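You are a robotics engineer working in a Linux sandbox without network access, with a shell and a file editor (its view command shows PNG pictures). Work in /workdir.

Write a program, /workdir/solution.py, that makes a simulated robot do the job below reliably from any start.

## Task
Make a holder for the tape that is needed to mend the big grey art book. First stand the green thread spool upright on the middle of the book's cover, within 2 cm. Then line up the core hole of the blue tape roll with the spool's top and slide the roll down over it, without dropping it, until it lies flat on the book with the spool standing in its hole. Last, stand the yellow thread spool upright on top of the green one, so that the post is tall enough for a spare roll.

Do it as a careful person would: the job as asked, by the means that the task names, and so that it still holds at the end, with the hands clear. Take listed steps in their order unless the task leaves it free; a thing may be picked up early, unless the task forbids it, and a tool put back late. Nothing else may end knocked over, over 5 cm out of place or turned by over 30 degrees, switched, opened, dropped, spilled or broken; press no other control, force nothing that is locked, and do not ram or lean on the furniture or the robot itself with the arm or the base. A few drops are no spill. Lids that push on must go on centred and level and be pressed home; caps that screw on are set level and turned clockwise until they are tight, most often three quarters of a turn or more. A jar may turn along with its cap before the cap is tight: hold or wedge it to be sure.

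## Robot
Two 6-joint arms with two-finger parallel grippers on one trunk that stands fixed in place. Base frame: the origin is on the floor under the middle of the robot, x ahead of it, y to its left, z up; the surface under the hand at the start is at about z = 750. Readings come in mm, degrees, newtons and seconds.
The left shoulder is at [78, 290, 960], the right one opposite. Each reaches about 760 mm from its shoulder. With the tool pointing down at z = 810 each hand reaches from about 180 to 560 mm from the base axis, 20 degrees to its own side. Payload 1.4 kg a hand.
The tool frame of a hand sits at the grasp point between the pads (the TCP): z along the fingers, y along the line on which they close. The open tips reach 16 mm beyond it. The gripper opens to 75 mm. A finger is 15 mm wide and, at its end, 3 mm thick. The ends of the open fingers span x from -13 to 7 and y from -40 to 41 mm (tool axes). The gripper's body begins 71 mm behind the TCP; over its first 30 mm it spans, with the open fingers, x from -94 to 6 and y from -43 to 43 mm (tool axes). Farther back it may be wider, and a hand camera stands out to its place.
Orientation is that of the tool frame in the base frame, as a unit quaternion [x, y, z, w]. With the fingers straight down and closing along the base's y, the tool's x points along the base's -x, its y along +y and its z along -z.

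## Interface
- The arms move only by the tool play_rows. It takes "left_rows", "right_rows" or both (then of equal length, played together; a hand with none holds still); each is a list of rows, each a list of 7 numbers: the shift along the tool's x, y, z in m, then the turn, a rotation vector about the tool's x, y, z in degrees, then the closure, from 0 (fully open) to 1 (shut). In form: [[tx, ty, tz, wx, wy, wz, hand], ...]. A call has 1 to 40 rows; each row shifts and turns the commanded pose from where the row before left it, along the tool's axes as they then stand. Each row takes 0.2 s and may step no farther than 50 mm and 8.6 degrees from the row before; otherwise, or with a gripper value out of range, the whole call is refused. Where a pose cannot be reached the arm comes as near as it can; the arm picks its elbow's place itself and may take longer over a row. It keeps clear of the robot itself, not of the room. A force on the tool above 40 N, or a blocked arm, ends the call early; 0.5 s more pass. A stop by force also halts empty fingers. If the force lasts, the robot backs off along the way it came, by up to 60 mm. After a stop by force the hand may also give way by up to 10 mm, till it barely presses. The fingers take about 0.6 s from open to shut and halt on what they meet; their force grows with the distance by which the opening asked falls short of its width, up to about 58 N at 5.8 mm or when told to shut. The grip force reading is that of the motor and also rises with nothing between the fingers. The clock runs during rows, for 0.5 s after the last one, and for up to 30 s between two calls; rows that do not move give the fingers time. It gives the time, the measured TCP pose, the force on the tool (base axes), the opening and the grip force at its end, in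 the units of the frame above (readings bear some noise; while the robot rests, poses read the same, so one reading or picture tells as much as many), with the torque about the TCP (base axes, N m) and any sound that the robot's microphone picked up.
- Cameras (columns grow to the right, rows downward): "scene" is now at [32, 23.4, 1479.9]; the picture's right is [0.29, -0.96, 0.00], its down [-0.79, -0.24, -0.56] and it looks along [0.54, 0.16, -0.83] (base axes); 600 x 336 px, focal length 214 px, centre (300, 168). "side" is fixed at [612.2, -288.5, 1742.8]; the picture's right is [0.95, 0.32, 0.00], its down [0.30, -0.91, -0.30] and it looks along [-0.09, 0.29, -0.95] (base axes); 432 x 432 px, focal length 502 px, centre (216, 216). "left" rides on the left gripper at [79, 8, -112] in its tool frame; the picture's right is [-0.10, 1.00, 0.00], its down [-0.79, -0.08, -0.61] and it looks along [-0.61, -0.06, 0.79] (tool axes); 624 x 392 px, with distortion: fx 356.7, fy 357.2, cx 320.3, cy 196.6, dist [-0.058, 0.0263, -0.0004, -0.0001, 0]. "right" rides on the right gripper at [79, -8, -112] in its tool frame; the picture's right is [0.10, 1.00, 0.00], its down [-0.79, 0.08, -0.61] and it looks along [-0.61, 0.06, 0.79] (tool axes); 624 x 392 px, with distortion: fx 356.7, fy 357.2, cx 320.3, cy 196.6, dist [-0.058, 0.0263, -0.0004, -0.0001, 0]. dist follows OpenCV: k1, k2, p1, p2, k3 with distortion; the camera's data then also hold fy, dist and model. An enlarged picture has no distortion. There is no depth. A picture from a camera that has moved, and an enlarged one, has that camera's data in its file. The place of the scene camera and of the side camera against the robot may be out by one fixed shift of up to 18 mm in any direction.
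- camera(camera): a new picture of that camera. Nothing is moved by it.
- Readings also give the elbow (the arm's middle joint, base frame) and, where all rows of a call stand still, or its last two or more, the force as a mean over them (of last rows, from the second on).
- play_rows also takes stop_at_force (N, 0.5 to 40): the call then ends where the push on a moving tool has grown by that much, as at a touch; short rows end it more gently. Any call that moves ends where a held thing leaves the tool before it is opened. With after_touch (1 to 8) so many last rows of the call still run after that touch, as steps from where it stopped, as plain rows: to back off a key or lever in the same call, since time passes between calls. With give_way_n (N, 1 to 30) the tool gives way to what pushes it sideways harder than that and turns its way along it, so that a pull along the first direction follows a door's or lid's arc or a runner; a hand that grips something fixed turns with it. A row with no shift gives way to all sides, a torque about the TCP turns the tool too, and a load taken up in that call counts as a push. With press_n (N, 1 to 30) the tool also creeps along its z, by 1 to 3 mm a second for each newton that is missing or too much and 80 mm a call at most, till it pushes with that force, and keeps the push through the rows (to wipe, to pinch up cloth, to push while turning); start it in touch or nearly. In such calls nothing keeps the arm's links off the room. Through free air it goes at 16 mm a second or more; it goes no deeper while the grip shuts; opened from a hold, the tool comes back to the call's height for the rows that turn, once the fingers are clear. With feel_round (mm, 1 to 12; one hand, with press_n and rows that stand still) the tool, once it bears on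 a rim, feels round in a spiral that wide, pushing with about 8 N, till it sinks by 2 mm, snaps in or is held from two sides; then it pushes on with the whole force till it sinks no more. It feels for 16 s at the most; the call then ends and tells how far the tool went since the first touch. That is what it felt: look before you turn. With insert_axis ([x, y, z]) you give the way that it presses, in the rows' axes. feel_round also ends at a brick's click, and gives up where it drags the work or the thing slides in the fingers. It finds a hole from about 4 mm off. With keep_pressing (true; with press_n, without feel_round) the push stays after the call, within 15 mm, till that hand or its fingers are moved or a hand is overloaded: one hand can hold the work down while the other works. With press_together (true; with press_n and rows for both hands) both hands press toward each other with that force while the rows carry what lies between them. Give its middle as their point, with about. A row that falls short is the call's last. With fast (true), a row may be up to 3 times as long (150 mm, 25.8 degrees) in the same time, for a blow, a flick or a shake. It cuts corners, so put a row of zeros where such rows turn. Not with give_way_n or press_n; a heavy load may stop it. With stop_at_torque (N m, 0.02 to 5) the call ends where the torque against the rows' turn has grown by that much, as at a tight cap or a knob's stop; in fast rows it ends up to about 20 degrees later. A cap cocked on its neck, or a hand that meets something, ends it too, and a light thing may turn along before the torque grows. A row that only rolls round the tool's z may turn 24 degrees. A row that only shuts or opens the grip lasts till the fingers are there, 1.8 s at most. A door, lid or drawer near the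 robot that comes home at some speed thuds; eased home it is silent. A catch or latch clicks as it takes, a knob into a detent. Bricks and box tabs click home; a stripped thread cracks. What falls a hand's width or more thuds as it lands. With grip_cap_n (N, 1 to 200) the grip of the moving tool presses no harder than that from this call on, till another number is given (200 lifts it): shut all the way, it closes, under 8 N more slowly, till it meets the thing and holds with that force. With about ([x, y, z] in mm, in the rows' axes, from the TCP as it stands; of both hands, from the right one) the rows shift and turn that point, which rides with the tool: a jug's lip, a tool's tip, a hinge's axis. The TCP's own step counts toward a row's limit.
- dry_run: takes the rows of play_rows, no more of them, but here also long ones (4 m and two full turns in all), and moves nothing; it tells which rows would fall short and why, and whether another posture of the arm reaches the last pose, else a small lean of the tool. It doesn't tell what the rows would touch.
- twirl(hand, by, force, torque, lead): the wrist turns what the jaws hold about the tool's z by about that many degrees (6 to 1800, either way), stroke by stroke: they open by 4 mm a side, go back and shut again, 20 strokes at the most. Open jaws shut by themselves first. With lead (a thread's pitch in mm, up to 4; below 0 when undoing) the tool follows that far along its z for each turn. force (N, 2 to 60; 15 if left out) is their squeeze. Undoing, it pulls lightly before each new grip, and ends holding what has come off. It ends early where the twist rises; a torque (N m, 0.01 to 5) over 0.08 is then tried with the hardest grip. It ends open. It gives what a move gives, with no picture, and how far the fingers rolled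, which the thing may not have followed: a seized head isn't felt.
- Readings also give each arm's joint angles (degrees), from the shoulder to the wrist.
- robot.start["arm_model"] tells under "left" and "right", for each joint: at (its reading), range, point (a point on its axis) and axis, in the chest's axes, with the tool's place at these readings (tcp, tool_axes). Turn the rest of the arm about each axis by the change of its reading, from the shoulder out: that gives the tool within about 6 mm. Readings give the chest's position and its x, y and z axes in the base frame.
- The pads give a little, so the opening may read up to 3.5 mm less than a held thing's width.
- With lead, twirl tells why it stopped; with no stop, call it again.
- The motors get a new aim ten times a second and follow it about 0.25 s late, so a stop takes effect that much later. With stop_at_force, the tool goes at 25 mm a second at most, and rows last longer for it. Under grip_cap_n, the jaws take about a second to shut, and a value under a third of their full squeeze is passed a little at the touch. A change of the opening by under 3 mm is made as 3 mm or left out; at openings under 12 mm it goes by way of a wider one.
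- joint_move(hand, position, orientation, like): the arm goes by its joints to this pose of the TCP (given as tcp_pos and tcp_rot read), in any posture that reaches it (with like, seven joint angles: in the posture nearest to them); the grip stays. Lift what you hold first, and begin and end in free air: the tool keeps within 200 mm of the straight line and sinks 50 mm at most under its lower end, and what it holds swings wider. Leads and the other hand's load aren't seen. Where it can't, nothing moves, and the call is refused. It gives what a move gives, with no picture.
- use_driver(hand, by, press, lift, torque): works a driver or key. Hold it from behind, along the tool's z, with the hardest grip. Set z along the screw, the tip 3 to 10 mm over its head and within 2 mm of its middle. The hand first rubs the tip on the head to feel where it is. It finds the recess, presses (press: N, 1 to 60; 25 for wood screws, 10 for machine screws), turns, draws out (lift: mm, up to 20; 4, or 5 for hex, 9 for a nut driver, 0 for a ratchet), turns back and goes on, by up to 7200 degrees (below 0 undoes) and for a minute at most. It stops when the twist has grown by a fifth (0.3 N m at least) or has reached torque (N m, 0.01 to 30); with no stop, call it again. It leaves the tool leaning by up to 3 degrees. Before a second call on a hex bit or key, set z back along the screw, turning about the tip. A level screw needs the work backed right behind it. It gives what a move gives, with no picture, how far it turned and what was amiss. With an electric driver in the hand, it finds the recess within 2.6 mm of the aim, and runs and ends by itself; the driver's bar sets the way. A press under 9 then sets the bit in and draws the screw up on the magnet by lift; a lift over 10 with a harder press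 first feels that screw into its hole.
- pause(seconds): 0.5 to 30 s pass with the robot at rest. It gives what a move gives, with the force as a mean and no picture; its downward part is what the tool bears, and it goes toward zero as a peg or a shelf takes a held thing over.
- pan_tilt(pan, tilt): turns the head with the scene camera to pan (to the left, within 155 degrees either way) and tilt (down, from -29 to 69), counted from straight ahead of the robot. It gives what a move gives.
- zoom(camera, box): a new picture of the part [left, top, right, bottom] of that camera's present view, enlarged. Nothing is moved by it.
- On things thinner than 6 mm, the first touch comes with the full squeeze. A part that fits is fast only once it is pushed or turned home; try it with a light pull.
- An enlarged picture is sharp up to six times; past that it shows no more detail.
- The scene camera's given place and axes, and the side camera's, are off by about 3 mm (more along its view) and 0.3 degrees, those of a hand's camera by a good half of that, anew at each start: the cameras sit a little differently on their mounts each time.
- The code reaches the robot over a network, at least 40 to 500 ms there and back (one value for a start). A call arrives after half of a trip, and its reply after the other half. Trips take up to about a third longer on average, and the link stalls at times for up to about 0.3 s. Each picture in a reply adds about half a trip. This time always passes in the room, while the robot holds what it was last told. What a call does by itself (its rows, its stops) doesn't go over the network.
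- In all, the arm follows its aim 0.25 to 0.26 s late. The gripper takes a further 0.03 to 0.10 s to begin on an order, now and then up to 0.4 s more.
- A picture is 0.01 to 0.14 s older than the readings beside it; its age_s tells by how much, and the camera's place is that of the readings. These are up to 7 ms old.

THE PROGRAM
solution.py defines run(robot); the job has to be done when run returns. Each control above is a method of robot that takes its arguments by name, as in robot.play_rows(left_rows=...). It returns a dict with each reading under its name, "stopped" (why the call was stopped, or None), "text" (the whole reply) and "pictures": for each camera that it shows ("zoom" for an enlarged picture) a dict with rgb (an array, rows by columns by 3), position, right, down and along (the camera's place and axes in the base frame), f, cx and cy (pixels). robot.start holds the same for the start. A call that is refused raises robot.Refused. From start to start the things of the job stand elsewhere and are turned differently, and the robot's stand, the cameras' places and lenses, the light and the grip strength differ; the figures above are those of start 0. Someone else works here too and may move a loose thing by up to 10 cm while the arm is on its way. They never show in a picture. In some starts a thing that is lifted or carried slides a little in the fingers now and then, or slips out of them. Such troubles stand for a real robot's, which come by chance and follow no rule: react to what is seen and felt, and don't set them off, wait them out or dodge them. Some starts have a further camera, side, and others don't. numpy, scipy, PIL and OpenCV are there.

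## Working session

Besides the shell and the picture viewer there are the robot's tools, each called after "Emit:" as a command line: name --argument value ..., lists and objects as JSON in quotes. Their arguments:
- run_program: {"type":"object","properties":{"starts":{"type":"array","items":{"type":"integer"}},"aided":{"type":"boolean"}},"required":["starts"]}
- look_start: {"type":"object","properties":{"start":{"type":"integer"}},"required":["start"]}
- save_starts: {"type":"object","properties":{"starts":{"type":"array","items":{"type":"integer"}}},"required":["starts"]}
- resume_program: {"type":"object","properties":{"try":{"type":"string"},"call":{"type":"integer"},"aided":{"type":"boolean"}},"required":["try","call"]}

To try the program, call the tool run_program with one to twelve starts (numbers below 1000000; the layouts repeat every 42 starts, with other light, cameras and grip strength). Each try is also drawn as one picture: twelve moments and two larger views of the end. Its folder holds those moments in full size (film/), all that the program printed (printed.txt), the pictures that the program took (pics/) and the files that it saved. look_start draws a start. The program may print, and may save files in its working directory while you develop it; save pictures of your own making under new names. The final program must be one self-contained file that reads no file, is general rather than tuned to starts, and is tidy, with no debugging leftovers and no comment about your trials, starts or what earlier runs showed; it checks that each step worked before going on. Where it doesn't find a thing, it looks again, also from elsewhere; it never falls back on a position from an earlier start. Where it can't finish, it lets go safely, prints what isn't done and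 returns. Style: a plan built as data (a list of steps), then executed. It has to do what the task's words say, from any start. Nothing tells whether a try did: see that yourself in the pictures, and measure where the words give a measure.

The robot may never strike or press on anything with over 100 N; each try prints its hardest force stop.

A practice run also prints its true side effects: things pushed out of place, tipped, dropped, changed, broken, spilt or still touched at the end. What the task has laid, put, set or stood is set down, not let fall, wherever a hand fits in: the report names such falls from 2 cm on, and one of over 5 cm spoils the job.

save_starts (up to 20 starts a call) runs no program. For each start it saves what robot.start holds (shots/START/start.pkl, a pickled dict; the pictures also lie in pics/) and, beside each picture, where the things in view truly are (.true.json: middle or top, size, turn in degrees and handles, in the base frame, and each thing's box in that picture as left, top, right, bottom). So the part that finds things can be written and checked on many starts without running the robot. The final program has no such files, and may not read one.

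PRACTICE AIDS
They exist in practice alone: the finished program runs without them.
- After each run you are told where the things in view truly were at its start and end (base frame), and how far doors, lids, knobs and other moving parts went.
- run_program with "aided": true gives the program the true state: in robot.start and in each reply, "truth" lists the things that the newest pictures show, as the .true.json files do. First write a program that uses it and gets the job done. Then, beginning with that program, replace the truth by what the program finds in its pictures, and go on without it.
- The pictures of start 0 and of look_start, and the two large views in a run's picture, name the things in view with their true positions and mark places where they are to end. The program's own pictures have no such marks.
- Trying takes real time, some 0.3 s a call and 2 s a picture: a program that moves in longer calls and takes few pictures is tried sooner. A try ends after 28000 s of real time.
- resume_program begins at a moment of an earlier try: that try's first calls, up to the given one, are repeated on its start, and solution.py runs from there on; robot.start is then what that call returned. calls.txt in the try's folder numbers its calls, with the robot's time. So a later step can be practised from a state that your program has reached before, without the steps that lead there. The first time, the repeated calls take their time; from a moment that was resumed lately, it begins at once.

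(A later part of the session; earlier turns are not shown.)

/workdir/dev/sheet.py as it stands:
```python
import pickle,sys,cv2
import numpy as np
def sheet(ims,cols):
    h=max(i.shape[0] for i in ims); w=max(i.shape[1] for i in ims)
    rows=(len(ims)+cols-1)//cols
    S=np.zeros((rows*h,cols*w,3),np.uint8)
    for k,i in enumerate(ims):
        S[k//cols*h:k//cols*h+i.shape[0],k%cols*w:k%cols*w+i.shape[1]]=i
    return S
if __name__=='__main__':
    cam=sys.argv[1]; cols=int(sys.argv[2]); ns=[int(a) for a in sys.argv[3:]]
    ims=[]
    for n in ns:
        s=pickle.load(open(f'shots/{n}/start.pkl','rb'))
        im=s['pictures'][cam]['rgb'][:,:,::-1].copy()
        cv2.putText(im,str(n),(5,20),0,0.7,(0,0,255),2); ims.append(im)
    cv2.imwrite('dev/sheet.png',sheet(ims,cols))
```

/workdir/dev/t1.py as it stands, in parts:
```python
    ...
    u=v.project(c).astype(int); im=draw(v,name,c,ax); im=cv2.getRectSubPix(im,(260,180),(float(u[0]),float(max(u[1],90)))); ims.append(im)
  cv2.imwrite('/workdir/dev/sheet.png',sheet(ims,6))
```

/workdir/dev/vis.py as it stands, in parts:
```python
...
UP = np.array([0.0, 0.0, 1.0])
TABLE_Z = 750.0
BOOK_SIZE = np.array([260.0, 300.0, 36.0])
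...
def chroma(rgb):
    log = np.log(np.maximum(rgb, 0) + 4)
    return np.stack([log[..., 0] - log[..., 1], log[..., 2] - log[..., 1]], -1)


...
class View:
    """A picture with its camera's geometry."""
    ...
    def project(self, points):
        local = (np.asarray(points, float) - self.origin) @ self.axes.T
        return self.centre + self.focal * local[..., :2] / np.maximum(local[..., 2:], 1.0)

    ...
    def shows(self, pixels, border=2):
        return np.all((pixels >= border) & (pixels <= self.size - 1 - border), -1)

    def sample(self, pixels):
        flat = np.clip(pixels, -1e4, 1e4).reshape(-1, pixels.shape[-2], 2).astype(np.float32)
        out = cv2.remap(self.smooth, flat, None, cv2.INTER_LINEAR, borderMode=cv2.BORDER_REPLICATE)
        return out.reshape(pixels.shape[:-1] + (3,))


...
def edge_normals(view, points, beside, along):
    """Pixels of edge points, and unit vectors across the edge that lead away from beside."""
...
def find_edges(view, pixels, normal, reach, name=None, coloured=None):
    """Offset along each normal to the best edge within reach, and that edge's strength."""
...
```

Emit:
run_program --starts '[66,67,68,69,70,71,72,73,74,75,76,77]' --aided true

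```text
start 66: the program ran to its end; ended at 8 s after 8 calls; force stops 0; side effects: none; picture: runs/011_start66/film.png
truly, at the start (base frame, mm): thread spool middle [649.0, 9.0, 777.0], turned -154.0 degrees; art book middle [587.0, 241.0, 768.0], turned 92.0 degrees; masking tape middle [639.0, -133.0, 762.0], turned -73.0 degrees; thread spool middle [521.0, -65.0, 777.0], turned 37.0 degrees
truly, at the end (base frame, mm): thread spool middle [649.0, 9.0, 777.0], turned -154.0 degrees; art book middle [587.0, 241.0, 768.0], turned 92.0 degrees; masking tape middle [639.0, -133.0, 762.0], turned -73.0 degrees; thread spool middle [521.0, -65.0, 777.0], turned 37.0 degrees

start 67: the program ran to its end; ended at 11 s after 8 calls; force stops 0; side effects: none; picture: runs/011_start67/film.png
truly, at the start (base frame, mm): thread spool middle [700.0, -134.0, 777.0], turned 140.0 degrees; art book middle [646.0, 131.0, 768.0], turned 177.0 degrees; masking tape middle [759.0, -251.0, 762.0], turned -155.0 degrees; thread spool middle [595.0, -207.0, 777.0], turned -11.0 degrees
truly, at the end (base frame, mm): thread spool middle [700.0, -134.0, 777.0], turned 140.0 degrees; art book middle [646.0, 131.0, 768.0], turned 177.0 degrees; masking tape middle [759.0, -251.0, 762.0], turned -155.0 degrees; thread spool middle [595.0, -207.0, 777.0], turned -11.0 degrees

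start 68: the program ran to its end; ended at 8 s after 8 calls; force stops 0; side effects: none; picture: runs/011_start68/film.png
truly, at the start (base frame, mm): thread spool middle [491.0, 63.0, 777.0], turned 9.0 degrees; art book middle [718.0, 168.0, 768.0], turned 1.0 degrees; masking tape middle [737.0, -130.0, 762.0], turned 25.0 degrees; thread spool middle [465.0, -200.0, 777.0], turned -85.0 degrees
truly, at the end (base frame, mm): thread spool middle [491.0, 63.0, 777.0], turned 9.0 degrees; art book middle [718.0, 168.0, 768.0], turned 1.0 degrees; masking tape middle [737.0, -130.0, 762.0], turned 25.0 degrees; thread spool middle [465.0, -200.0, 777.0], turned -85.0 degrees

start 69: the program ran to its end; ended at 8 s after 8 calls; force stops 0; side effects: none; picture: runs/011_start69/film.png
truly, at the start (base frame, mm): thread spool middle [511.0, -95.0, 777.0], turned -76.0 degrees; art book middle [617.0, 168.0, 768.0], turned -80.0 degrees; masking tape middle [713.0, -147.0, 762.0], turned -109.0 degrees; thread spool middle [493.0, -166.0, 777.0], turned -21.0 degrees
truly, at the end (base frame, mm): thread spool middle [511.0, -95.0, 777.0], turned -76.0 degrees; art book middle [617.0, 168.0, 768.0], turned -80.0 degrees; masking tape middle [713.0, -147.0, 762.0], turned -109.0 degrees; thread spool middle [493.0, -166.0, 777.0], turned -21.0 degrees

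start 70: the program ran to its end; ended at 9 s after 8 calls; force stops 0; side effects: none; picture: runs/011_start70/film.png
truly, at the start (base frame, mm): thread spool middle [517.0, -153.0, 777.0], turned 117.0 degrees; art book middle [639.0, 86.0, 768.0], turned 97.0 degrees; masking tape middle [730.0, -203.0, 762.0], turned -158.0 degrees; thread spool middle [595.0, -320.0, 777.0], turned -126.0 degrees
truly, at the end (base frame, mm): thread spool middle [517.0, -153.0, 777.0], turned 117.0 degrees; art book middle [639.0, 86.0, 768.0], turned 97.0 degrees; masking tape middle [730.0, -203.0, 762.0], turned -158.0 degrees; thread spool middle [595.0, -320.0, 777.0], turned -126.0 degrees

start 71: the program ran to its end; ended at 7 s after 8 calls; force stops 0; side effects: none; picture: runs/011_start71/film.png
truly, at the start (base frame, mm): thread spool middle [505.0, 1.0, 777.0], turned -154.0 degrees; art book middle [565.0, 257.0, 768.0], turned 107.0 degrees; masking tape middle [643.0, -78.0, 762.0], turned -36.0 degrees; thread spool middle [464.0, -100.0, 777.0], turned 44.0 degrees
truly, at the end (base frame, mm): thread spool middle [505.0, 1.0, 777.0], turned -154.0 degrees; art book middle [565.0, 257.0, 768.0], turned 107.0 degrees; masking tape middle [643.0, -78.0, 762.0], turned -36.0 degrees; thread spool middle [464.0, -100.0, 777.0], turned 44.0 degrees

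start 72: the program ran to its end; ended at 9 s after 8 calls; force stops 0; side effects: none; picture: runs/011_start72/film.png
truly, at the start (base frame, mm): thread spool middle [518.0, -79.0, 777.0], turned 106.0 degrees; art book middle [645.0, 197.0, 768.0], turned -93.0 degrees; masking tape middle [663.0, -165.0, 762.0], turned -22.0 degrees; thread spool middle [483.0, -247.0, 777.0], turned 117.0 degrees
truly, at the end (base frame, mm): thread spool middle [518.0, -79.0, 777.0], turned 106.0 degrees; art book middle [645.0, 197.0, 768.0], turned -93.0 degrees; masking tape middle [663.0, -165.0, 762.0], turned -22.0 degrees; thread spool middle [483.0, -247.0, 777.0], turned 117.0 degrees

start 73: the program ran to its end; ended at 7 s after 8 calls; force stops 0; side effects: none; picture: runs/011_start73/film.png
truly, at the start (base frame, mm): thread spool middle [538.0, -68.0, 777.0], turned -135.0 degrees; art book middle [592.0, 183.0, 768.0], turned -81.0 degrees; masking tape middle [754.0, -100.0, 762.0], turned 105.0 degrees; thread spool middle [644.0, -196.0, 777.0], turned 127.0 degrees
truly, at the end (base frame, mm): thread spool middle [538.0, -68.0, 777.0], turned -135.0 degrees; art book middle [592.0, 183.0, 768.0], turned -81.0 degrees; masking tape middle [754.0, -100.0, 762.0], turned 105.0 degrees; thread spool middle [644.0, -196.0, 777.0], turned 127.0 degrees

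start 74: the program ran to its end; ended at 8 s after 8 calls; force stops 0; side effects: none; picture: runs/011_start74/film.png
truly, at the start (base frame, mm): thread spool middle [517.0, -128.0, 777.0], turned 14.0 degrees; art book middle [622.0, 64.0, 768.0], turned 92.0 degrees; masking tape middle [756.0, -259.0, 762.0], turned 135.0 degrees; thread spool middle [466.0, -191.0, 777.0], turned 162.0 degrees
truly, at the end (base frame, mm): thread spool middle [517.0, -128.0, 777.0], turned 14.0 degrees; art book middle [622.0, 64.0, 768.0], turned 92.0 degrees; masking tape middle [756.0, -259.0, 762.0], turned 135.0 degrees; thread spool middle [466.0, -191.0, 777.0], turned 162.0 degrees

start 75: the program ran to its end; ended at 11 s after 8 calls; force stops 0; side effects: none; picture: runs/011_start75/film.png
truly, at the start (base frame, mm): thread spool middle [494.0, 22.0, 777.0], turned -171.0 degrees; art book middle [539.0, 301.0, 768.0], turned 99.0 degrees; masking tape middle [719.0, 56.0, 762.0], turned -125.0 degrees; thread spool middle [579.0, -76.0, 777.0], turned 18.0 degrees
truly, at the end (base frame, mm): thread spool middle [494.0, 22.0, 777.0], turned -171.0 degrees; art book middle [539.0, 301.0, 768.0], turned 99.0 degrees; masking tape middle [719.0, 56.0, 762.0], turned -125.0 degrees; thread spool middle [579.0, -76.0, 777.0], turned 18.0 degrees

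start 76: the program ran to its end; ended at 8 s after 8 calls; force stops 0; side effects: none; picture: runs/011_start76/film.png
truly, at the start (base frame, mm): thread spool middle [567.0, -188.0, 777.0], turned -100.0 degrees; art book middle [631.0, 67.0, 768.0], turned 94.0 degrees; masking tape middle [756.0, -171.0, 762.0], turned 3.0 degrees; thread spool middle [637.0, -302.0, 777.0], turned 160.0 degrees
truly, at the end (base frame, mm): thread spool middle [567.0, -188.0, 777.0], turned -100.0 degrees; art book middle [631.0, 67.0, 768.0], turned 94.0 degrees; masking tape middle [756.0, -171.0, 762.0], turned 3.0 degrees; thread spool middle [637.0, -302.0, 777.0], turned 160.0 degrees

start 77: the program ran to its end; ended at 9 s after 8 calls; force stops 0; side effects: none; picture: runs/011_start77/film.png
truly, at the start (base frame, mm): thread spool middle [437.0, -213.0, 777.0], turned -162.0 degrees; art book middle [667.0, -25.0, 768.0], turned 3.0 degrees; masking tape middle [793.0, -269.0, 762.0], turned 170.0 degrees; thread spool middle [543.0, -346.0, 777.0], turned -42.0 degrees
truly, at the end (base frame, mm): thread spool middle [437.0, -213.0, 777.0], turned -162.0 degrees; art book middle [667.0, -25.0, 768.0], turned 3.0 degrees; masking tape middle [793.0, -269.0, 762.0], turned 170.0 degrees; thread spool middle [543.0, -346.0, 777.0], turned -42.0 degrees
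```

Emit:
run_program --starts '[78,79,80,81,82,83]' --aided true

```text
start 78: the program ran to its end; ended at 9 s after 8 calls; force stops 0; side effects: none; picture: runs/012_start78/film.png
truly, at the start (base frame, mm): thread spool middle [528.0, -183.0, 777.0], turned 22.0 degrees; art book middle [437.0, -1.0, 768.0], turned 133.0 degrees; masking tape middle [743.0, -47.0, 762.0], turned 44.0 degrees; thread spool middle [623.0, -241.0, 777.0], turned 69.0 degrees; blank watercolour board middle [361.0, 297.0, 751.0], turned -45.0 degrees; watercolour pan middle [456.0, 350.0, 758.0], turned -135.0 degrees; watercolour pan middle [414.0, 392.0, 758.0], turned -135.0 degrees; wash brush middle [325.0, 417.0, 755.0], turned -133.0 degrees
truly, at the end (base frame, mm): thread spool middle [528.0, -183.0, 777.0], turned 22.0 degrees; art book middle [437.0, -1.0, 768.0], turned 133.0 degrees; masking tape middle [743.0, -47.0, 762.0], turned 44.0 degrees; thread spool middle [623.0, -241.0, 777.0], turned 69.0 degrees; wet watercolour board middle [191.0, 481.0, 751.0], turned -47.0 degrees; wash brush middle [325.0, 417.0, 755.0], turned -133.0 degrees; taped line drawing middle [262.0, 757.0, 810.0], turned -45.0 degrees; paint dryer middle [444.0, 511.0, 784.0], turned 45.0 degrees; light box middle [262.0, 757.0, 780.0], turned -45.0 degrees; paint dryer power switch middle [487.0, 531.0, 820.0], turned to -0.0 degrees (shut 0.0, open 50.0); watercolour pan middle [414.0, 392.0, 758.0], turned -135.0 degrees; blank watercolour board middle [361.0, 297.0, 751.0], turned -45.0 degrees; watercolour pan middle [456.0, 350.0, 758.0], turned -135.0 degrees
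truly, parts that move: light box power switch turns from 0 (shut) to 50 (open) degrees: -0 at the start, -0 to -0 on the way, -0 at the end; paint dryer power switch turns from 0 (shut) to 50 (open) degrees: -0 at the start, -0 to -0 on the way, -0 at the end

start 79: the program ran to its end; ended at 9 s after 8 calls; force stops 0; side effects: none; picture: runs/012_start79/film.png
truly, at the start (base frame, mm): thread spool middle [331.0, -35.0, 777.0], turned 104.0 degrees; art book middle [607.0, -80.0, 768.0], turned 132.0 degrees; masking tape middle [469.0, -285.0, 762.0], turned -45.0 degrees; thread spool middle [316.0, -139.0, 777.0], turned -22.0 degrees
truly, at the end (base frame, mm): thread spool middle [331.0, -35.0, 777.0], turned 104.0 degrees; art book middle [607.0, -80.0, 768.0], turned 132.0 degrees; masking tape middle [469.0, -285.0, 762.0], turned -45.0 degrees; thread spool middle [316.0, -139.0, 777.0], turned -22.0 degrees; drawing folder middle [279.0, -718.0, 766.0], turned 137.0 degrees; sketchbook middle [124.0, -746.0, 761.0], turned 137.0 degrees; sketchbook middle [141.0, -750.0, 755.0], turned 132.0 degrees

start 80: the program ran to its end; ended at 11 s after 8 calls; force stops 0; side effects: none; picture: runs/012_start80/film.png
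truly, at the start (base frame, mm): thread spool middle [472.0, -70.0, 777.0], turned -44.0 degrees; art book middle [516.0, 292.0, 768.0], turned -91.0 degrees; masking tape middle [657.0, -48.0, 762.0], turned -13.0 degrees; thread spool middle [552.0, -141.0, 777.0], turned -67.0 degrees
truly, at the end (base frame, mm): thread spool middle [472.0, -70.0, 777.0], turned -44.0 degrees; art book middle [516.0, 292.0, 768.0], turned -91.0 degrees; masking tape middle [657.0, -48.0, 762.0], turned -13.0 degrees; thread spool middle [552.0, -141.0, 777.0], turned -67.0 degrees

start 81: the program ran to its end; ended at 8 s after 8 calls; force stops 0; side effects: none; picture: runs/012_start81/film.png
truly, at the start (base frame, mm): thread spool middle [491.0, -183.0, 777.0], turned -93.0 degrees; art book middle [652.0, 31.0, 768.0], turned 93.0 degrees; masking tape middle [818.0, -219.0, 762.0], turned -166.0 degrees; thread spool middle [531.0, -313.0, 777.0], turned -165.0 degrees
truly, at the end (base frame, mm): thread spool middle [491.0, -183.0, 777.0], turned -93.0 degrees; art book middle [652.0, 31.0, 768.0], turned 93.0 degrees; masking tape middle [818.0, -219.0, 762.0], turned -166.0 degrees; thread spool middle [531.0, -313.0, 777.0], turned -165.0 degrees

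start 82: the program ran to its end; ended at 10 s after 8 calls; force stops 0; side effects: none; picture: runs/012_start82/film.png
truly, at the start (base frame, mm): thread spool middle [460.0, 128.0, 777.0], turned -177.0 degrees; art book middle [642.0, 296.0, 768.0], turned 89.0 degrees; masking tape middle [649.0, -7.0, 762.0], turned 18.0 degrees; thread spool middle [482.0, -97.0, 777.0], turned 17.0 degrees
truly, at the end (base frame, mm): thread spool middle [460.0, 128.0, 777.0], turned -177.0 degrees; art book middle [642.0, 296.0, 768.0], turned 89.0 degrees; masking tape middle [649.0, -7.0, 762.0], turned 18.0 degrees; thread spool middle [482.0, -97.0, 777.0], turned 17.0 degrees

start 83: the program ran to its end; ended at 8 s after 8 calls; force stops 0; side effects: none; picture: runs/012_start83/film.png
truly, at the start (base frame, mm): thread spool middle [516.0, -123.0, 777.0], turned 148.0 degrees; art book middle [643.0, 97.0, 768.0], turned -177.0 degrees; masking tape middle [646.0, -268.0, 762.0], turned -38.0 degrees; thread spool middle [451.0, -229.0, 777.0], turned 118.0 degrees
truly, at the end (base frame, mm): thread spool middle [516.0, -123.0, 777.0], turned 148.0 degrees; art book middle [643.0, 97.0, 768.0], turned -177.0 degrees; masking tape middle [646.0, -268.0, 762.0], turned -38.0 degrees; thread spool middle [451.0, -229.0, 777.0], turned 118.0 degrees
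```

```bash
cd /workdir
cat > dev/sc.py <<'EOF'
import sys; sys.path.insert(0,'/workdir/dev')
import glob,pickle,numpy as np,cv2
from sheet import sheet
np.set_printoptions(precision=1,suppress=True,linewidth=200)
def scene(n):
    f=[g for g in glob.glob('/workdir/runs/*_start%d/log.pkl'%n) if 9<=int(g.split('/')[-2][:3])<=12][0]
    S={'n':n,'spools':[]}
    for tag,cmd,r in pickle.load(open(f,'rb')):
        if tag=='scene':
            S['scene']=r['pictures']['scene']; S['truth']=r['truth']
        elif tag in('wide','book','masking tape'): S[tag]=r['pictures']['zoom']
        elif tag=='thread spool': S['spools'].append(r['pictures']['zoom'])
    S['T']=lambda name:[t for t in S['truth'] if t['name']==name]
    return S
def scenes(ns=range(42,84)):
    for n in ns: yield scene(n)
def bgr(p): return np.ascontiguousarray(p['rgb'][:,:,::-1])
EOF
cat > dev/a.py <<'EOF'
from sc import *
ims=[]
for S in scenes(range(42,84,2)):
    im=cv2.resize(bgr(S['wide']),None,fx=.66,fy=.66,interpolation=cv2.INTER_AREA); cv2.putText(im,str(S['n']),(3,15),0,.5,(0,0,255),2); ims.append(im)
cv2.imwrite('/workdir/dev/sheet.png',sheet(ims[:20],4))
EOF
cd dev; python3 a.py
```

```text
(no output)
```

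View /workdir/dev/sheet.png

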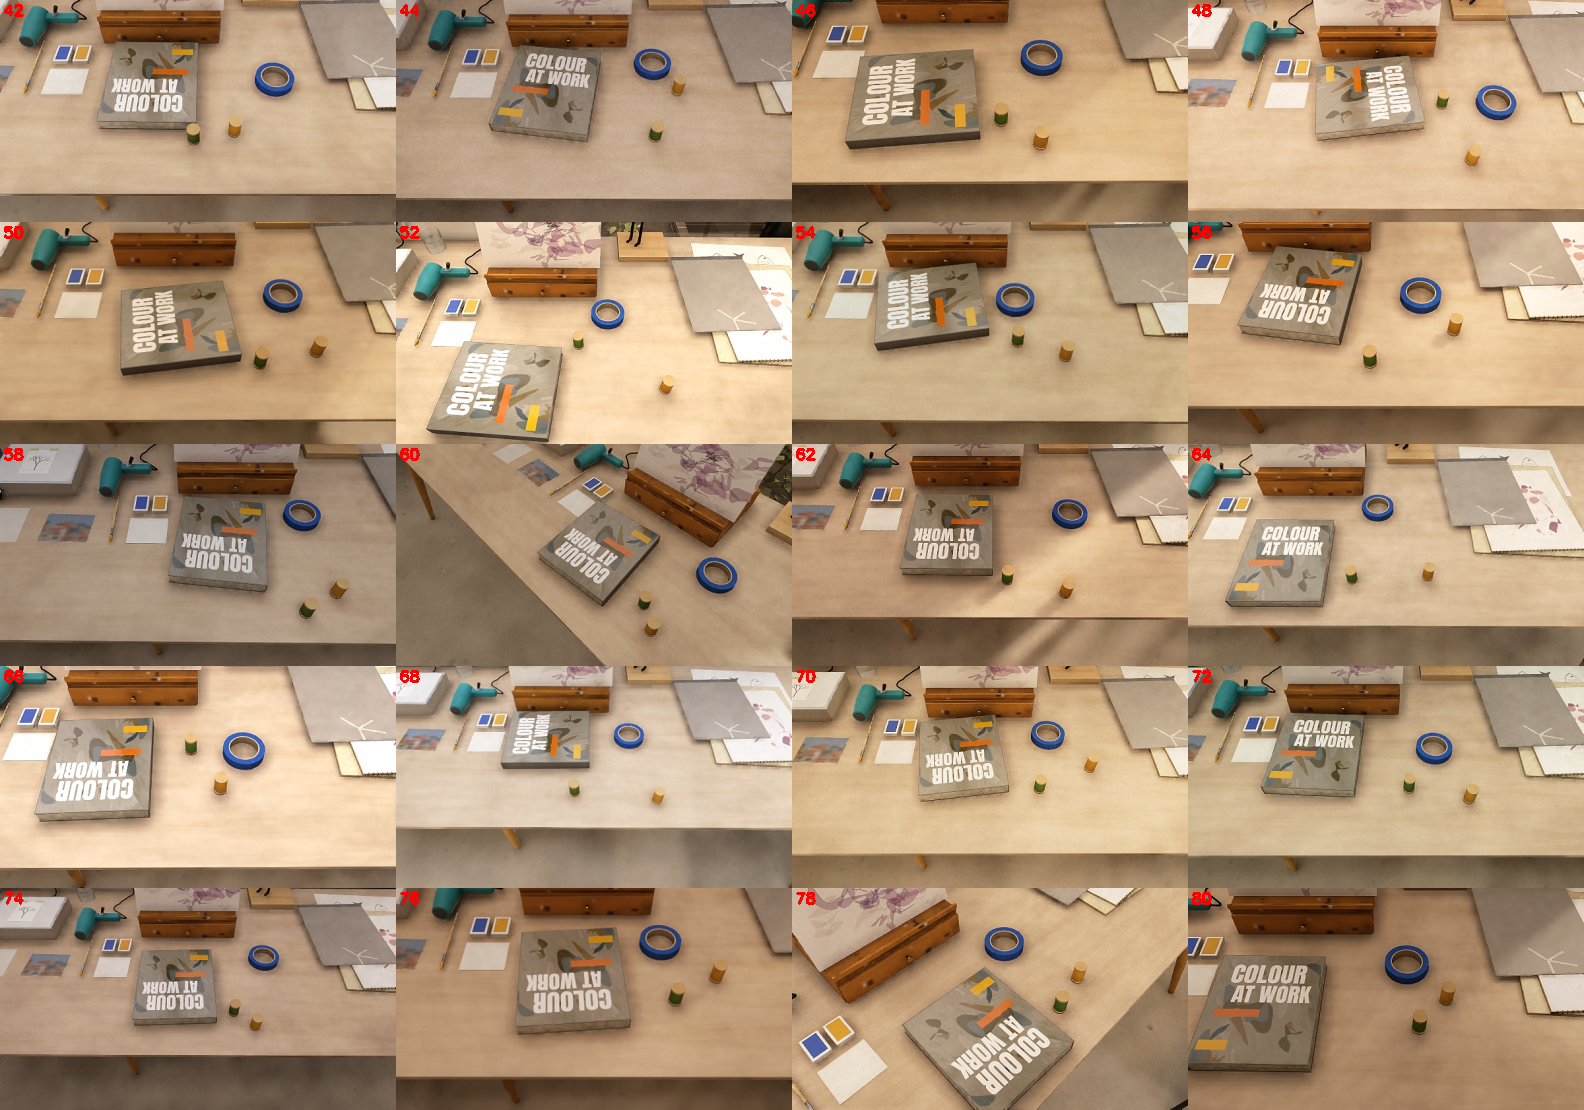

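```bash
cd /workdir/dev; cat > a.py <<'EOF'
from sc import *
from vis import *
def plan(v,z,step=4,x=(150,1000),y=(-600,600)):
    X,Y=np.meshgrid(np.arange(x[1],x[0],-step),np.arange(y[1],y[0],-step),indexing='ij')
    px=v.project(np.stack([X,Y,np.full(X.shape,z)],-1).astype(float)); return v.sample(px),v.shows(px)
ims=[]
for S in scenes([43,52,58,60,62,66,75,79]):
    v=View(S['wide']); P,ok=plan(v,786); c=chroma(P); L=np.log(P.mean(-1)+4)
    t=np.median(c[ok],0); tl=np.median(L[ok])
    g=lambda a:cv2.cvtColor((np.clip(a,0,1)*255*ok).astype(np.uint8),cv2.COLOR_GRAY2BGR)
    lg=np.log(P+10); gr=np.linalg.norm(np.concatenate(np.gradient(lg,axis=(0,1)),-1),axis=-1)
    ims+=[(P[:,:,::-1]*ok[...,None]).astype(np.uint8),g(.5+(c[...,0]-t[0])*2.5),g(.5+(c[...,1]-t[1])*2.5),g(.5+(L-tl)*.8),g(gr*8)]
cv2.imwrite('/workdir/dev/sheet.png',sheet(ims,5))
EOF
python3 a.py
```

```text
(no output)
```

View /workdir/dev/sheet.png

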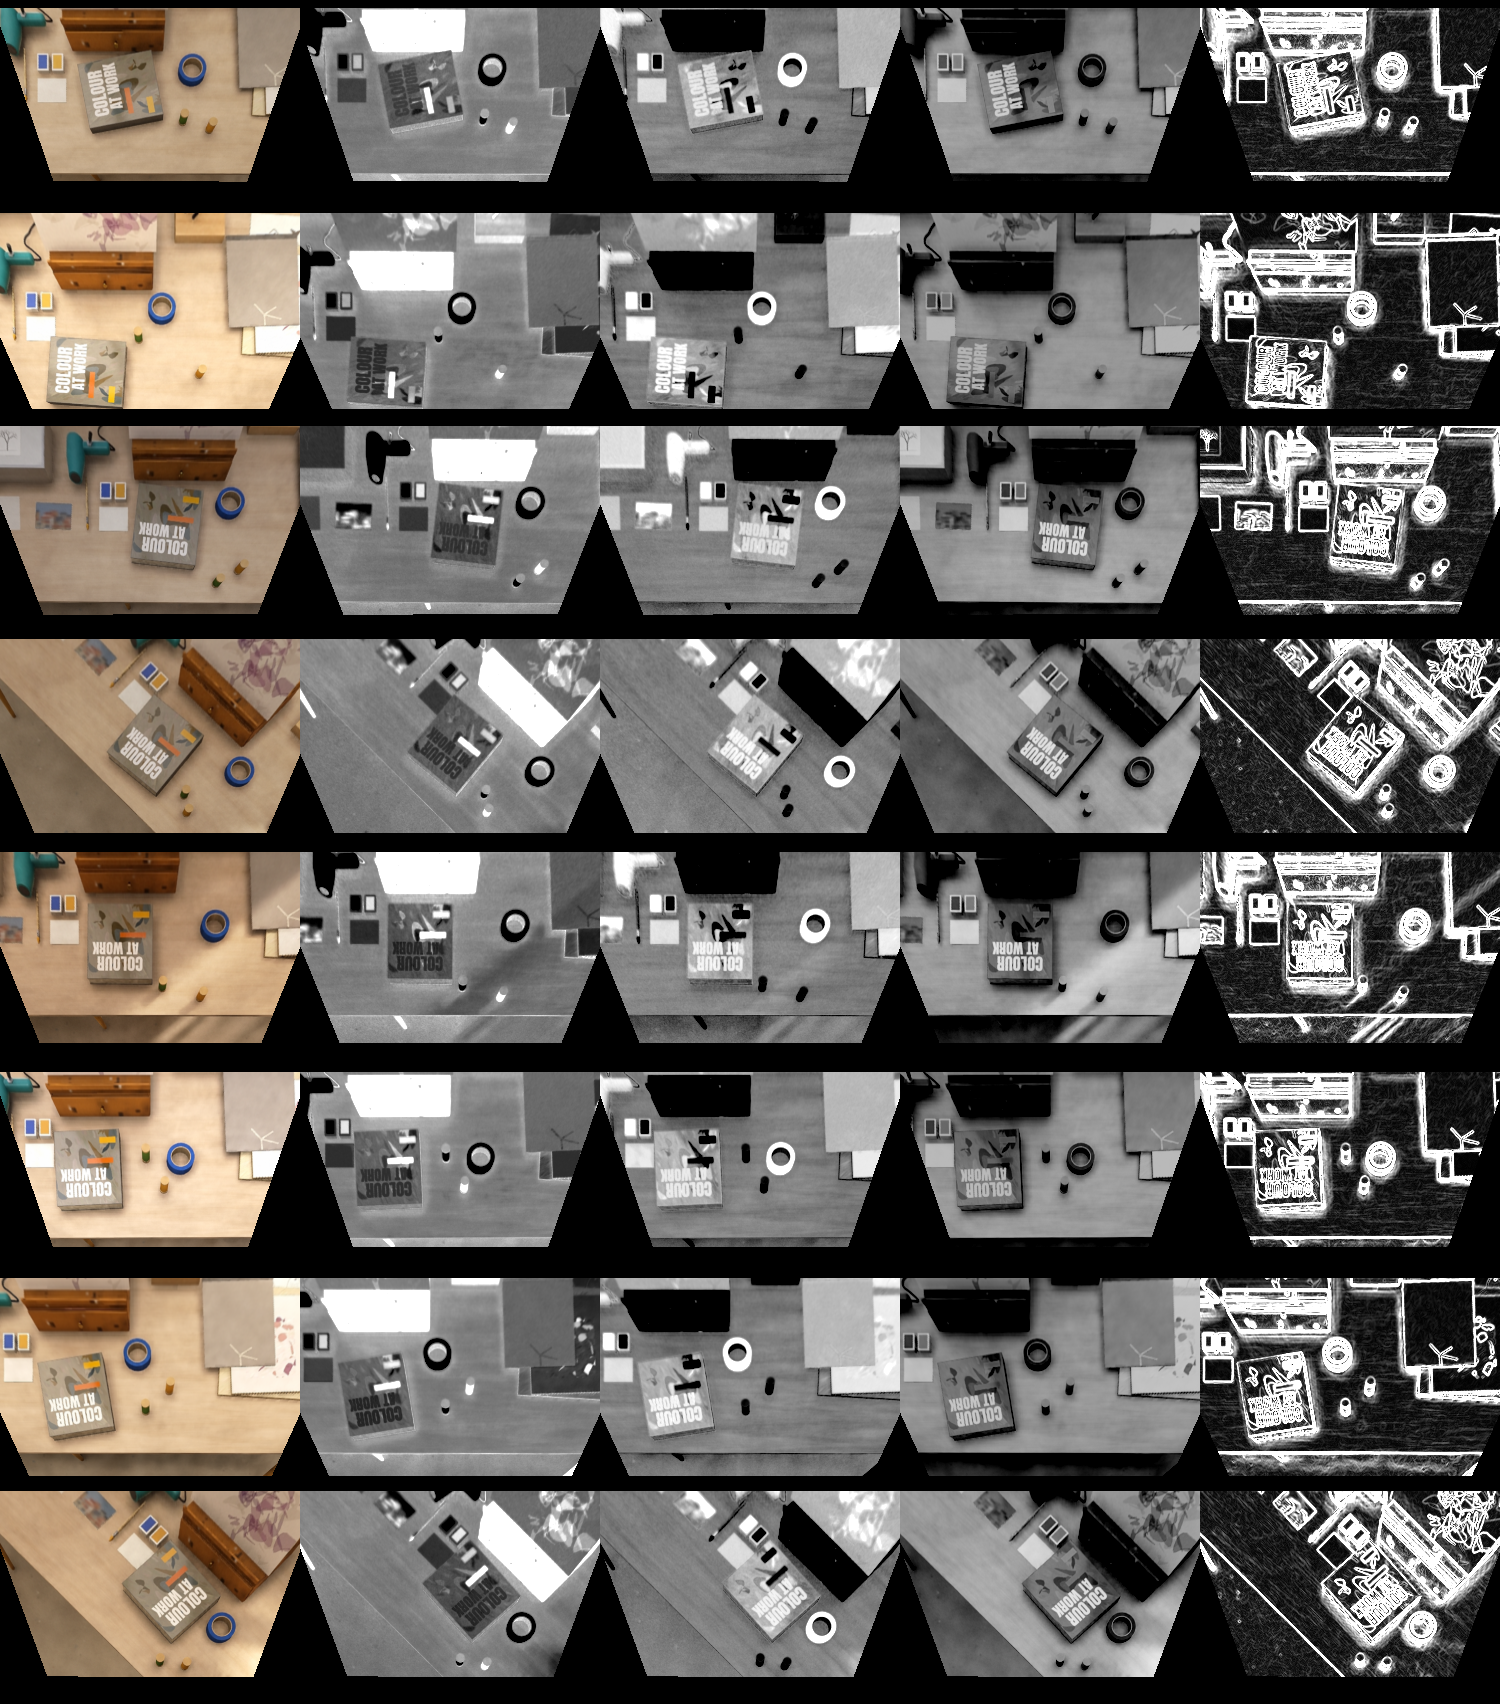

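```bash
cd /workdir/dev; cat > vis2.py <<'EOF'
from vis import *


def ramp(value, low, high):
    return np.clip((value - low) / (high - low), 0, 1)


def turn(axis, degrees):
    return Rotation.from_euler(axis, degrees, degrees=True).as_matrix()


PLAN_STEP = 4.0
PLAN = np.stack(np.meshgrid(np.arange(100, 1000, PLAN_STEP), np.arange(-700, 700, PLAN_STEP), indexing="ij"), -1)


def plan_view(view, z):
    """The picture laid on the level plane at z: tint, roughness, and where it is seen at all."""
    pixels = view.project(np.dstack([PLAN, np.full(PLAN.shape[:2], z)]))
    colours = view.sample(pixels)
    slopes = np.concatenate(np.gradient(np.log(colours + 10), axis=(0, 1)), -1)
    return chroma(colours) @ [-1, 1], np.linalg.norm(slopes, axis=-1), view.shows(pixels)


def search_book(view, keep=3):
    """The few poses (x, y, z, yaw) of the cover that best hold a grey, printed patch."""
    z = TABLE_Z + BOOK_SIZE[2]
    tint, rough, seen = plan_view(view, z)
    grey = ramp(tint - np.median(tint[seen]), 0.04, 0.14) * (tint < 0.2)
    cover = (grey * ramp(cv2.blur(rough, (7, 7)), 0.03, 0.09) * seen).astype(np.float32)
    span = np.arange(-60, 61) * PLAN_STEP
    offsets = np.stack(np.meshgrid(span, span, indexing="ij"), -1)
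    yaws = np.arange(0, 180, 5)
    scores = []
    for yaw in yaws:
        beyond = np.max(np.abs(offsets @ turn("z", yaw)[:2, :2]) - BOOK_SIZE[:2] / 2, -1)
        inside, band = beyond < 0, (beyond >= 0) & (beyond < 30)
        scores.append(cv2.filter2D(cover, -1, inside / inside.sum() - 0.6 * band / band.sum()))
    scores, poses = np.array(scores), []
    while len(poses) < keep and scores.max() > 0.2:
        k, i, j = np.unravel_index(scores.argmax(), scores.shape)
        poses.append(np.array([*PLAN[i, j], z, yaws[k], scores.max()]))
        alike = np.abs((yaws - yaws[k] + 90) % 180 - 90) < 25
        scores[alike, max(i - 10, 0):i + 11, max(j - 10, 0):j + 11] = 0
    return poses


def book_edges(pose, eye):
    """Points on the book's visible level edges, their directions and their side's number."""
    eye = (eye - pose[:3]) @ turn("z", pose[3])
    points, directions, sides = [], [], []
    for side in range(4):
        out, along = turn("z", 90 * side).T[:2]
        line = (out + np.linspace(-0.9, 0.9, 18)[:, None] * along) * BOOK_SIZE / 2
        for z in (0, -BOOK_SIZE[2]) if (eye - line[0]) @ out > 0.2 * eye[2] else (0,):
            points.append(line + z * UP)
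            directions.append(np.tile(along, (len(line), 1)))
            sides.append(np.full(len(line), side))
    return np.concatenate(points), np.concatenate(directions), np.concatenate(sides)


def fit_book(view, pose, height_slack=10.0, reaches=(20, 12, 7, 4, 2.5, 2)):
    """Fits the book to a picture's edges. Gives its pose and the share found of each side."""
    pose, height = np.array(pose[:4], float), pose[2]
    scale = view.focal[0] / np.linalg.norm(pose[:3] - view.origin)
    for millimetres in reaches:
        reach = max(millimetres * scale, 2)
        local, directions, sides = book_edges(pose, view.origin)
        placed = lambda s: s[:3] + local @ turn("z", s[3]).T
        pixels, normal = edge_normals(view, placed(pose), pose[:3], directions @ turn("z", pose[3]).T)
        offset, strength = find_edges(view, pixels, normal, reach)
        found = (strength > 0.008) & view.shows(pixels)
        target = pixels + offset[:, None] * normal
        misses = lambda s: np.sum((view.project(placed(s)) - target) * normal, -1)
        soft = max(0.2 * reach, 0.5)

        def residuals(s):
            miss = misses(s)[found]
            return np.append(np.sign(miss) * soft * np.sqrt(np.log1p((miss / soft) ** 2)), (s[2] - height) / height_slack * 3*soft)

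        pose = least_squares(residuals, pose, max_nfev=12).x
    good = found & (np.abs(misses(pose)) < 1.0)
    return pose, np.array([good[sides == side].mean() for side in range(4)])
EOF
cat > t3.py <<'EOF'
from sc import *
from vis2 import *
import time
ims=[]
for S in scenes():
    v=View(S['wide']); t=S['T']('art book')[0]; T=np.array([*t['centre'][:2],786,t['yaw']]); t0=time.time()
    err=lambda p:np.r_[p[:3]-T[:3],(p[3]-T[3]+90)%180-90]
    C=search_book(v); vb=View(S['book']); F=[fit_book(vb,c) for c in C]
    k=int(np.argmax([f[1].mean() for f in F]))
    print(S['n'],'%.2f'%C[0][4],err(C[0]),k,err(F[k][0]),(F[k][1]*10).round().astype(int),'others',['%.2f'%f[1].mean() for f in F],'%.1f'%(time.time()-t0))
    im=bgr(S['book']); l,_,_=book_edges(F[k][0],vb.origin)
    for x,y in vb.project(F[k][0][:3]+l@turn('z',F[k][0][3]).T): cv2.circle(im,(int(x*4),int(y*4)),4,(0,0,255),-1,shift=2)
    ims.append(im[:,100:500])
cv2.imwrite('sheet.png',sheet(ims[:12],4))
EOF
python3 t3.py
```

```text
42 0.45 [  9. -10.   0.   1.] 0 [10.1 -9.2  2.1  0.2] [10  8  9 10] others ['0.94', '0.59', '0.59'] 0.3
43 0.50 [-1.  7.  0. -1.] 0 [ 1.   6.8  3.4 -0. ] [ 9 10 10  7] others ['0.90', '0.63', '0.54'] 0.3
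44 0.46 [-12.   1.   0.  -2.] 0 [-11.3  -0.2   9.1   0.4] [10  5  9  9] others ['0.83', '0.64', '0.56'] 0.3
45 0.54 [ 7. -3.  0. -2.] 0 [ 9.3  0.2  1.  -0.1] [10  9  9 10] others ['0.95', '0.49', '0.67'] 0.2
46 0.52 [8. 6. 0. 0.] 0 [8.6 7.  0.5 0.1] [ 0 10 10  8] others ['0.71', '0.42', '0.53'] 0.2
47 0.44 [-5. 12.  0.  0.] 0 [-9.6  6.3 10.5 -0.3] [10  9  2 10] others ['0.76', '0.51', '0.22'] 0.3
48 0.35 [ 5. -7.  0. -2.] 0 [14.5 -2.8 -2.5  0.6] [9 7 8 4] others ['0.72', '0.50', '0.52'] 0.2
49 0.54 [ 3. 23.  0.  1.] 0 [ 8.9  9.5 -5.6 -0.1] [10  8 10  9] others ['0.92', '0.31', '0.32'] 0.2
50 0.56 [-6. -8.  0. -3.] 0 [ 0.2 -8.1  2.9 -0.1] [ 9  9 10  9] others ['0.93', '0.45', '0.54'] 0.3
51 0.50 [ 1. -7.  0.  1.] 0 [ 5.  -7.2  0.   0.4] [10 10  9 10] others ['0.99', '0.37', '0.22'] 0.3
52 0.41 [-8.  1.  0. -1.] 0 [-7.6 -0.3  6.7 -0. ] [10  9 10 10] others ['0.99', '0.52', '0.48'] 0.2
53 0.53 [ -2. -16.   0.  -4.] 0 [  7.6 -10.3  -0.7  -0.1] [10  8 10  7] others ['0.86', '0.54', '0.65'] 0.2
54 0.44 [-13. 144.   0. -15.] 2 [-7.5 62.4 -3.9 -0.4] [8 1 8 4] others ['0.40', '0.33', '0.53'] 0.2
55 0.50 [  7. -12.   0.   1.] 0 [12.6 -9.4 -5.3 -0.2] [ 9  8  7 10] others ['0.87', '0.51', '0.31'] 0.2
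56 0.41 [-6.  7.  0. -2.] 0 [-3.6  8.   1.7 -0.1] [ 9 10 10 10] others ['0.99', '0.44', '0.58'] 0.2
57 0.56 [ 7. -2.  0. -1.] 0 [ 2.4 -4.5 11.7  0.9] [10  9  0 10] others ['0.72', '0.47', '0.33'] 0.2
58 0.55 [-14.  -2.   0.   1.] 0 [-8.5 -0.1 -0.8 -0.7] [ 9 10  8  9] others ['0.90', '0.54', '0.51'] 0.2
59 0.47 [ 8. 20.  0.  2.] 0 [9.1 1.8 4.5 0.2] [ 9  6 10  9] others ['0.85', '0.61', '0.30'] 0.2
60 0.56 [11. -4.  0.  0.] 0 [12.6 -3.9 -1.4  0.4] [10 10 10  9] others ['0.99', '0.26', '0.57'] 0.2
61 0.55 [ 0. -8.  0.  0.] 0 [ 4.8 -8.7 -0.4 -0.1] [10 10  7 10] others ['0.93', '0.48', '0.25'] 0.2
62 0.52 [-4.  7.  0.  1.] 0 [-2.2  5.8 -1.5  0.4] [10  8  9 10] others ['0.93', '0.56', '0.66'] 0.2
63 0.50 [-14.   3.   0.   0.] 0 [-7.4  3.9 -4.7  0.8] [10  9 10  9] others ['0.97', '0.56', '0.65'] 0.2
64 0.57 [12. -1.  0.  0.] 0 [12.1 -3.1  2.7 -0.4] [10  9  8 10] others ['0.92', '0.28', '0.48'] 0.2
65 0.50 [-11.   4.   0.   2.] 0 [-1.   3.9 -5.1 -0.4] [9 9 4 9] others ['0.81', '0.42', '0.53'] 0.2
66 0.51 [-27.  23.   0.  88.] 1 [ 5.5  9.3 -0.3  0.4] [ 7  9  9 10] others ['0.53', '0.88', '0.44'] 0.2
67 0.55 [ 6. 13.  0.  3.] 0 [11.   0.2 -3.2  0.6] [10  8  9  9] others ['0.92', '0.47', '0.64'] 0.2
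68 0.40 [ 10. 128.   0.  -1.] 1 [10.3 53.8  3.9 -0.4] [8 6 9 0] others ['0.56', '0.58', '0.37'] 0.2
69 0.52 [-5.  8.  0.  0.] 0 [-8.3  7.7  5.4 -0.3] [10 10  4 10] others ['0.85', '0.35', '0.15'] 0.2
70 0.34 [-27.  30.   0.  88.] 2 [-16.4   4.2  -4.1  -0. ] [ 9  7 10  2] others ['0.41', '0.22', '0.69'] 0.2
71 0.58 [-1. 11.  0. -2.] 0 [ 1.8 13.1 -0.2  0.1] [10 10  9 10] others ['0.97', '0.51', '0.53'] 0.2
72 0.46 [ -1.  27.   0. -87.] 1 [-2.9  7.9 10.6  0.3] [ 7  6  9 10] others ['0.56', '0.81', '0.33'] 0.2
73 0.50 [-8.  1.  0.  1.] 0 [-9.7 -1.3  2.3  0.1] [ 9 10  7 10] others ['0.89', '0.28', '0.47'] 0.2
74 0.56 [-6. 12.  0. -2.] 0 [-6.4 13.4  3.1 -0.2] [10 10  9 10] others ['0.97', '0.56', '0.67'] 0.2
75 0.52 [-3. -1.  0.  1.] 0 [-4.1 -2.3  2.5  0.3] [10 10  9 10] others ['0.99', '0.58', '0.69'] 0.2
76 0.49 [-7. -7.  0.  1.] 0 [-9.8 -9.9  4.8  0.3] [10 10  8 10] others ['0.94', '0.47', '0.53'] 0.2
77 0.42 [ 1. 53.  0. -3.] 1 [ 7.8  1.2  1.6 -0. ] [10  9 10 10] others ['0.57', '0.99', '0.47'] 0.2
78 0.45 [ 7. 13.  0. -3.] 0 [-1.9  8.1 13.5 -0.2] [8 6 9 9] others ['0.82', '0.00', '0.56'] 0.2
79 0.56 [ 1.  0.  0. -2.] 0 [-3.6 -2.2  5.6 -0.1] [ 8  9  9 10] others ['0.92', '0.62', '0.30'] 0.2
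80 0.58 [ 8. -4.  0.  1.] 0 [ 7.  -5.4  5.   0.1] [ 8 10  9 10] others ['0.92', '0.46', '0.50'] 0.2
81 0.55 [ 4.  1.  0. -3.] 0 [ 9.4  5.8  0.2 -0.3] [ 8 10  8 10] others ['0.88', '0.41', '0.60'] 0.2
82 0.53 [-2. 16.  0.  1.] 0 [-2.6 11.6  5.4 -0.2] [ 9 10 10 10] others ['0.98', '0.28', '0.73'] 0.2
83 0.52 [ 1. -9.  0.  2.] 0 [ 8.2 -8.4 -7.2  0.4] [10 10  9  8] others ['0.92', '0.33', '0.31'] 0.2
```

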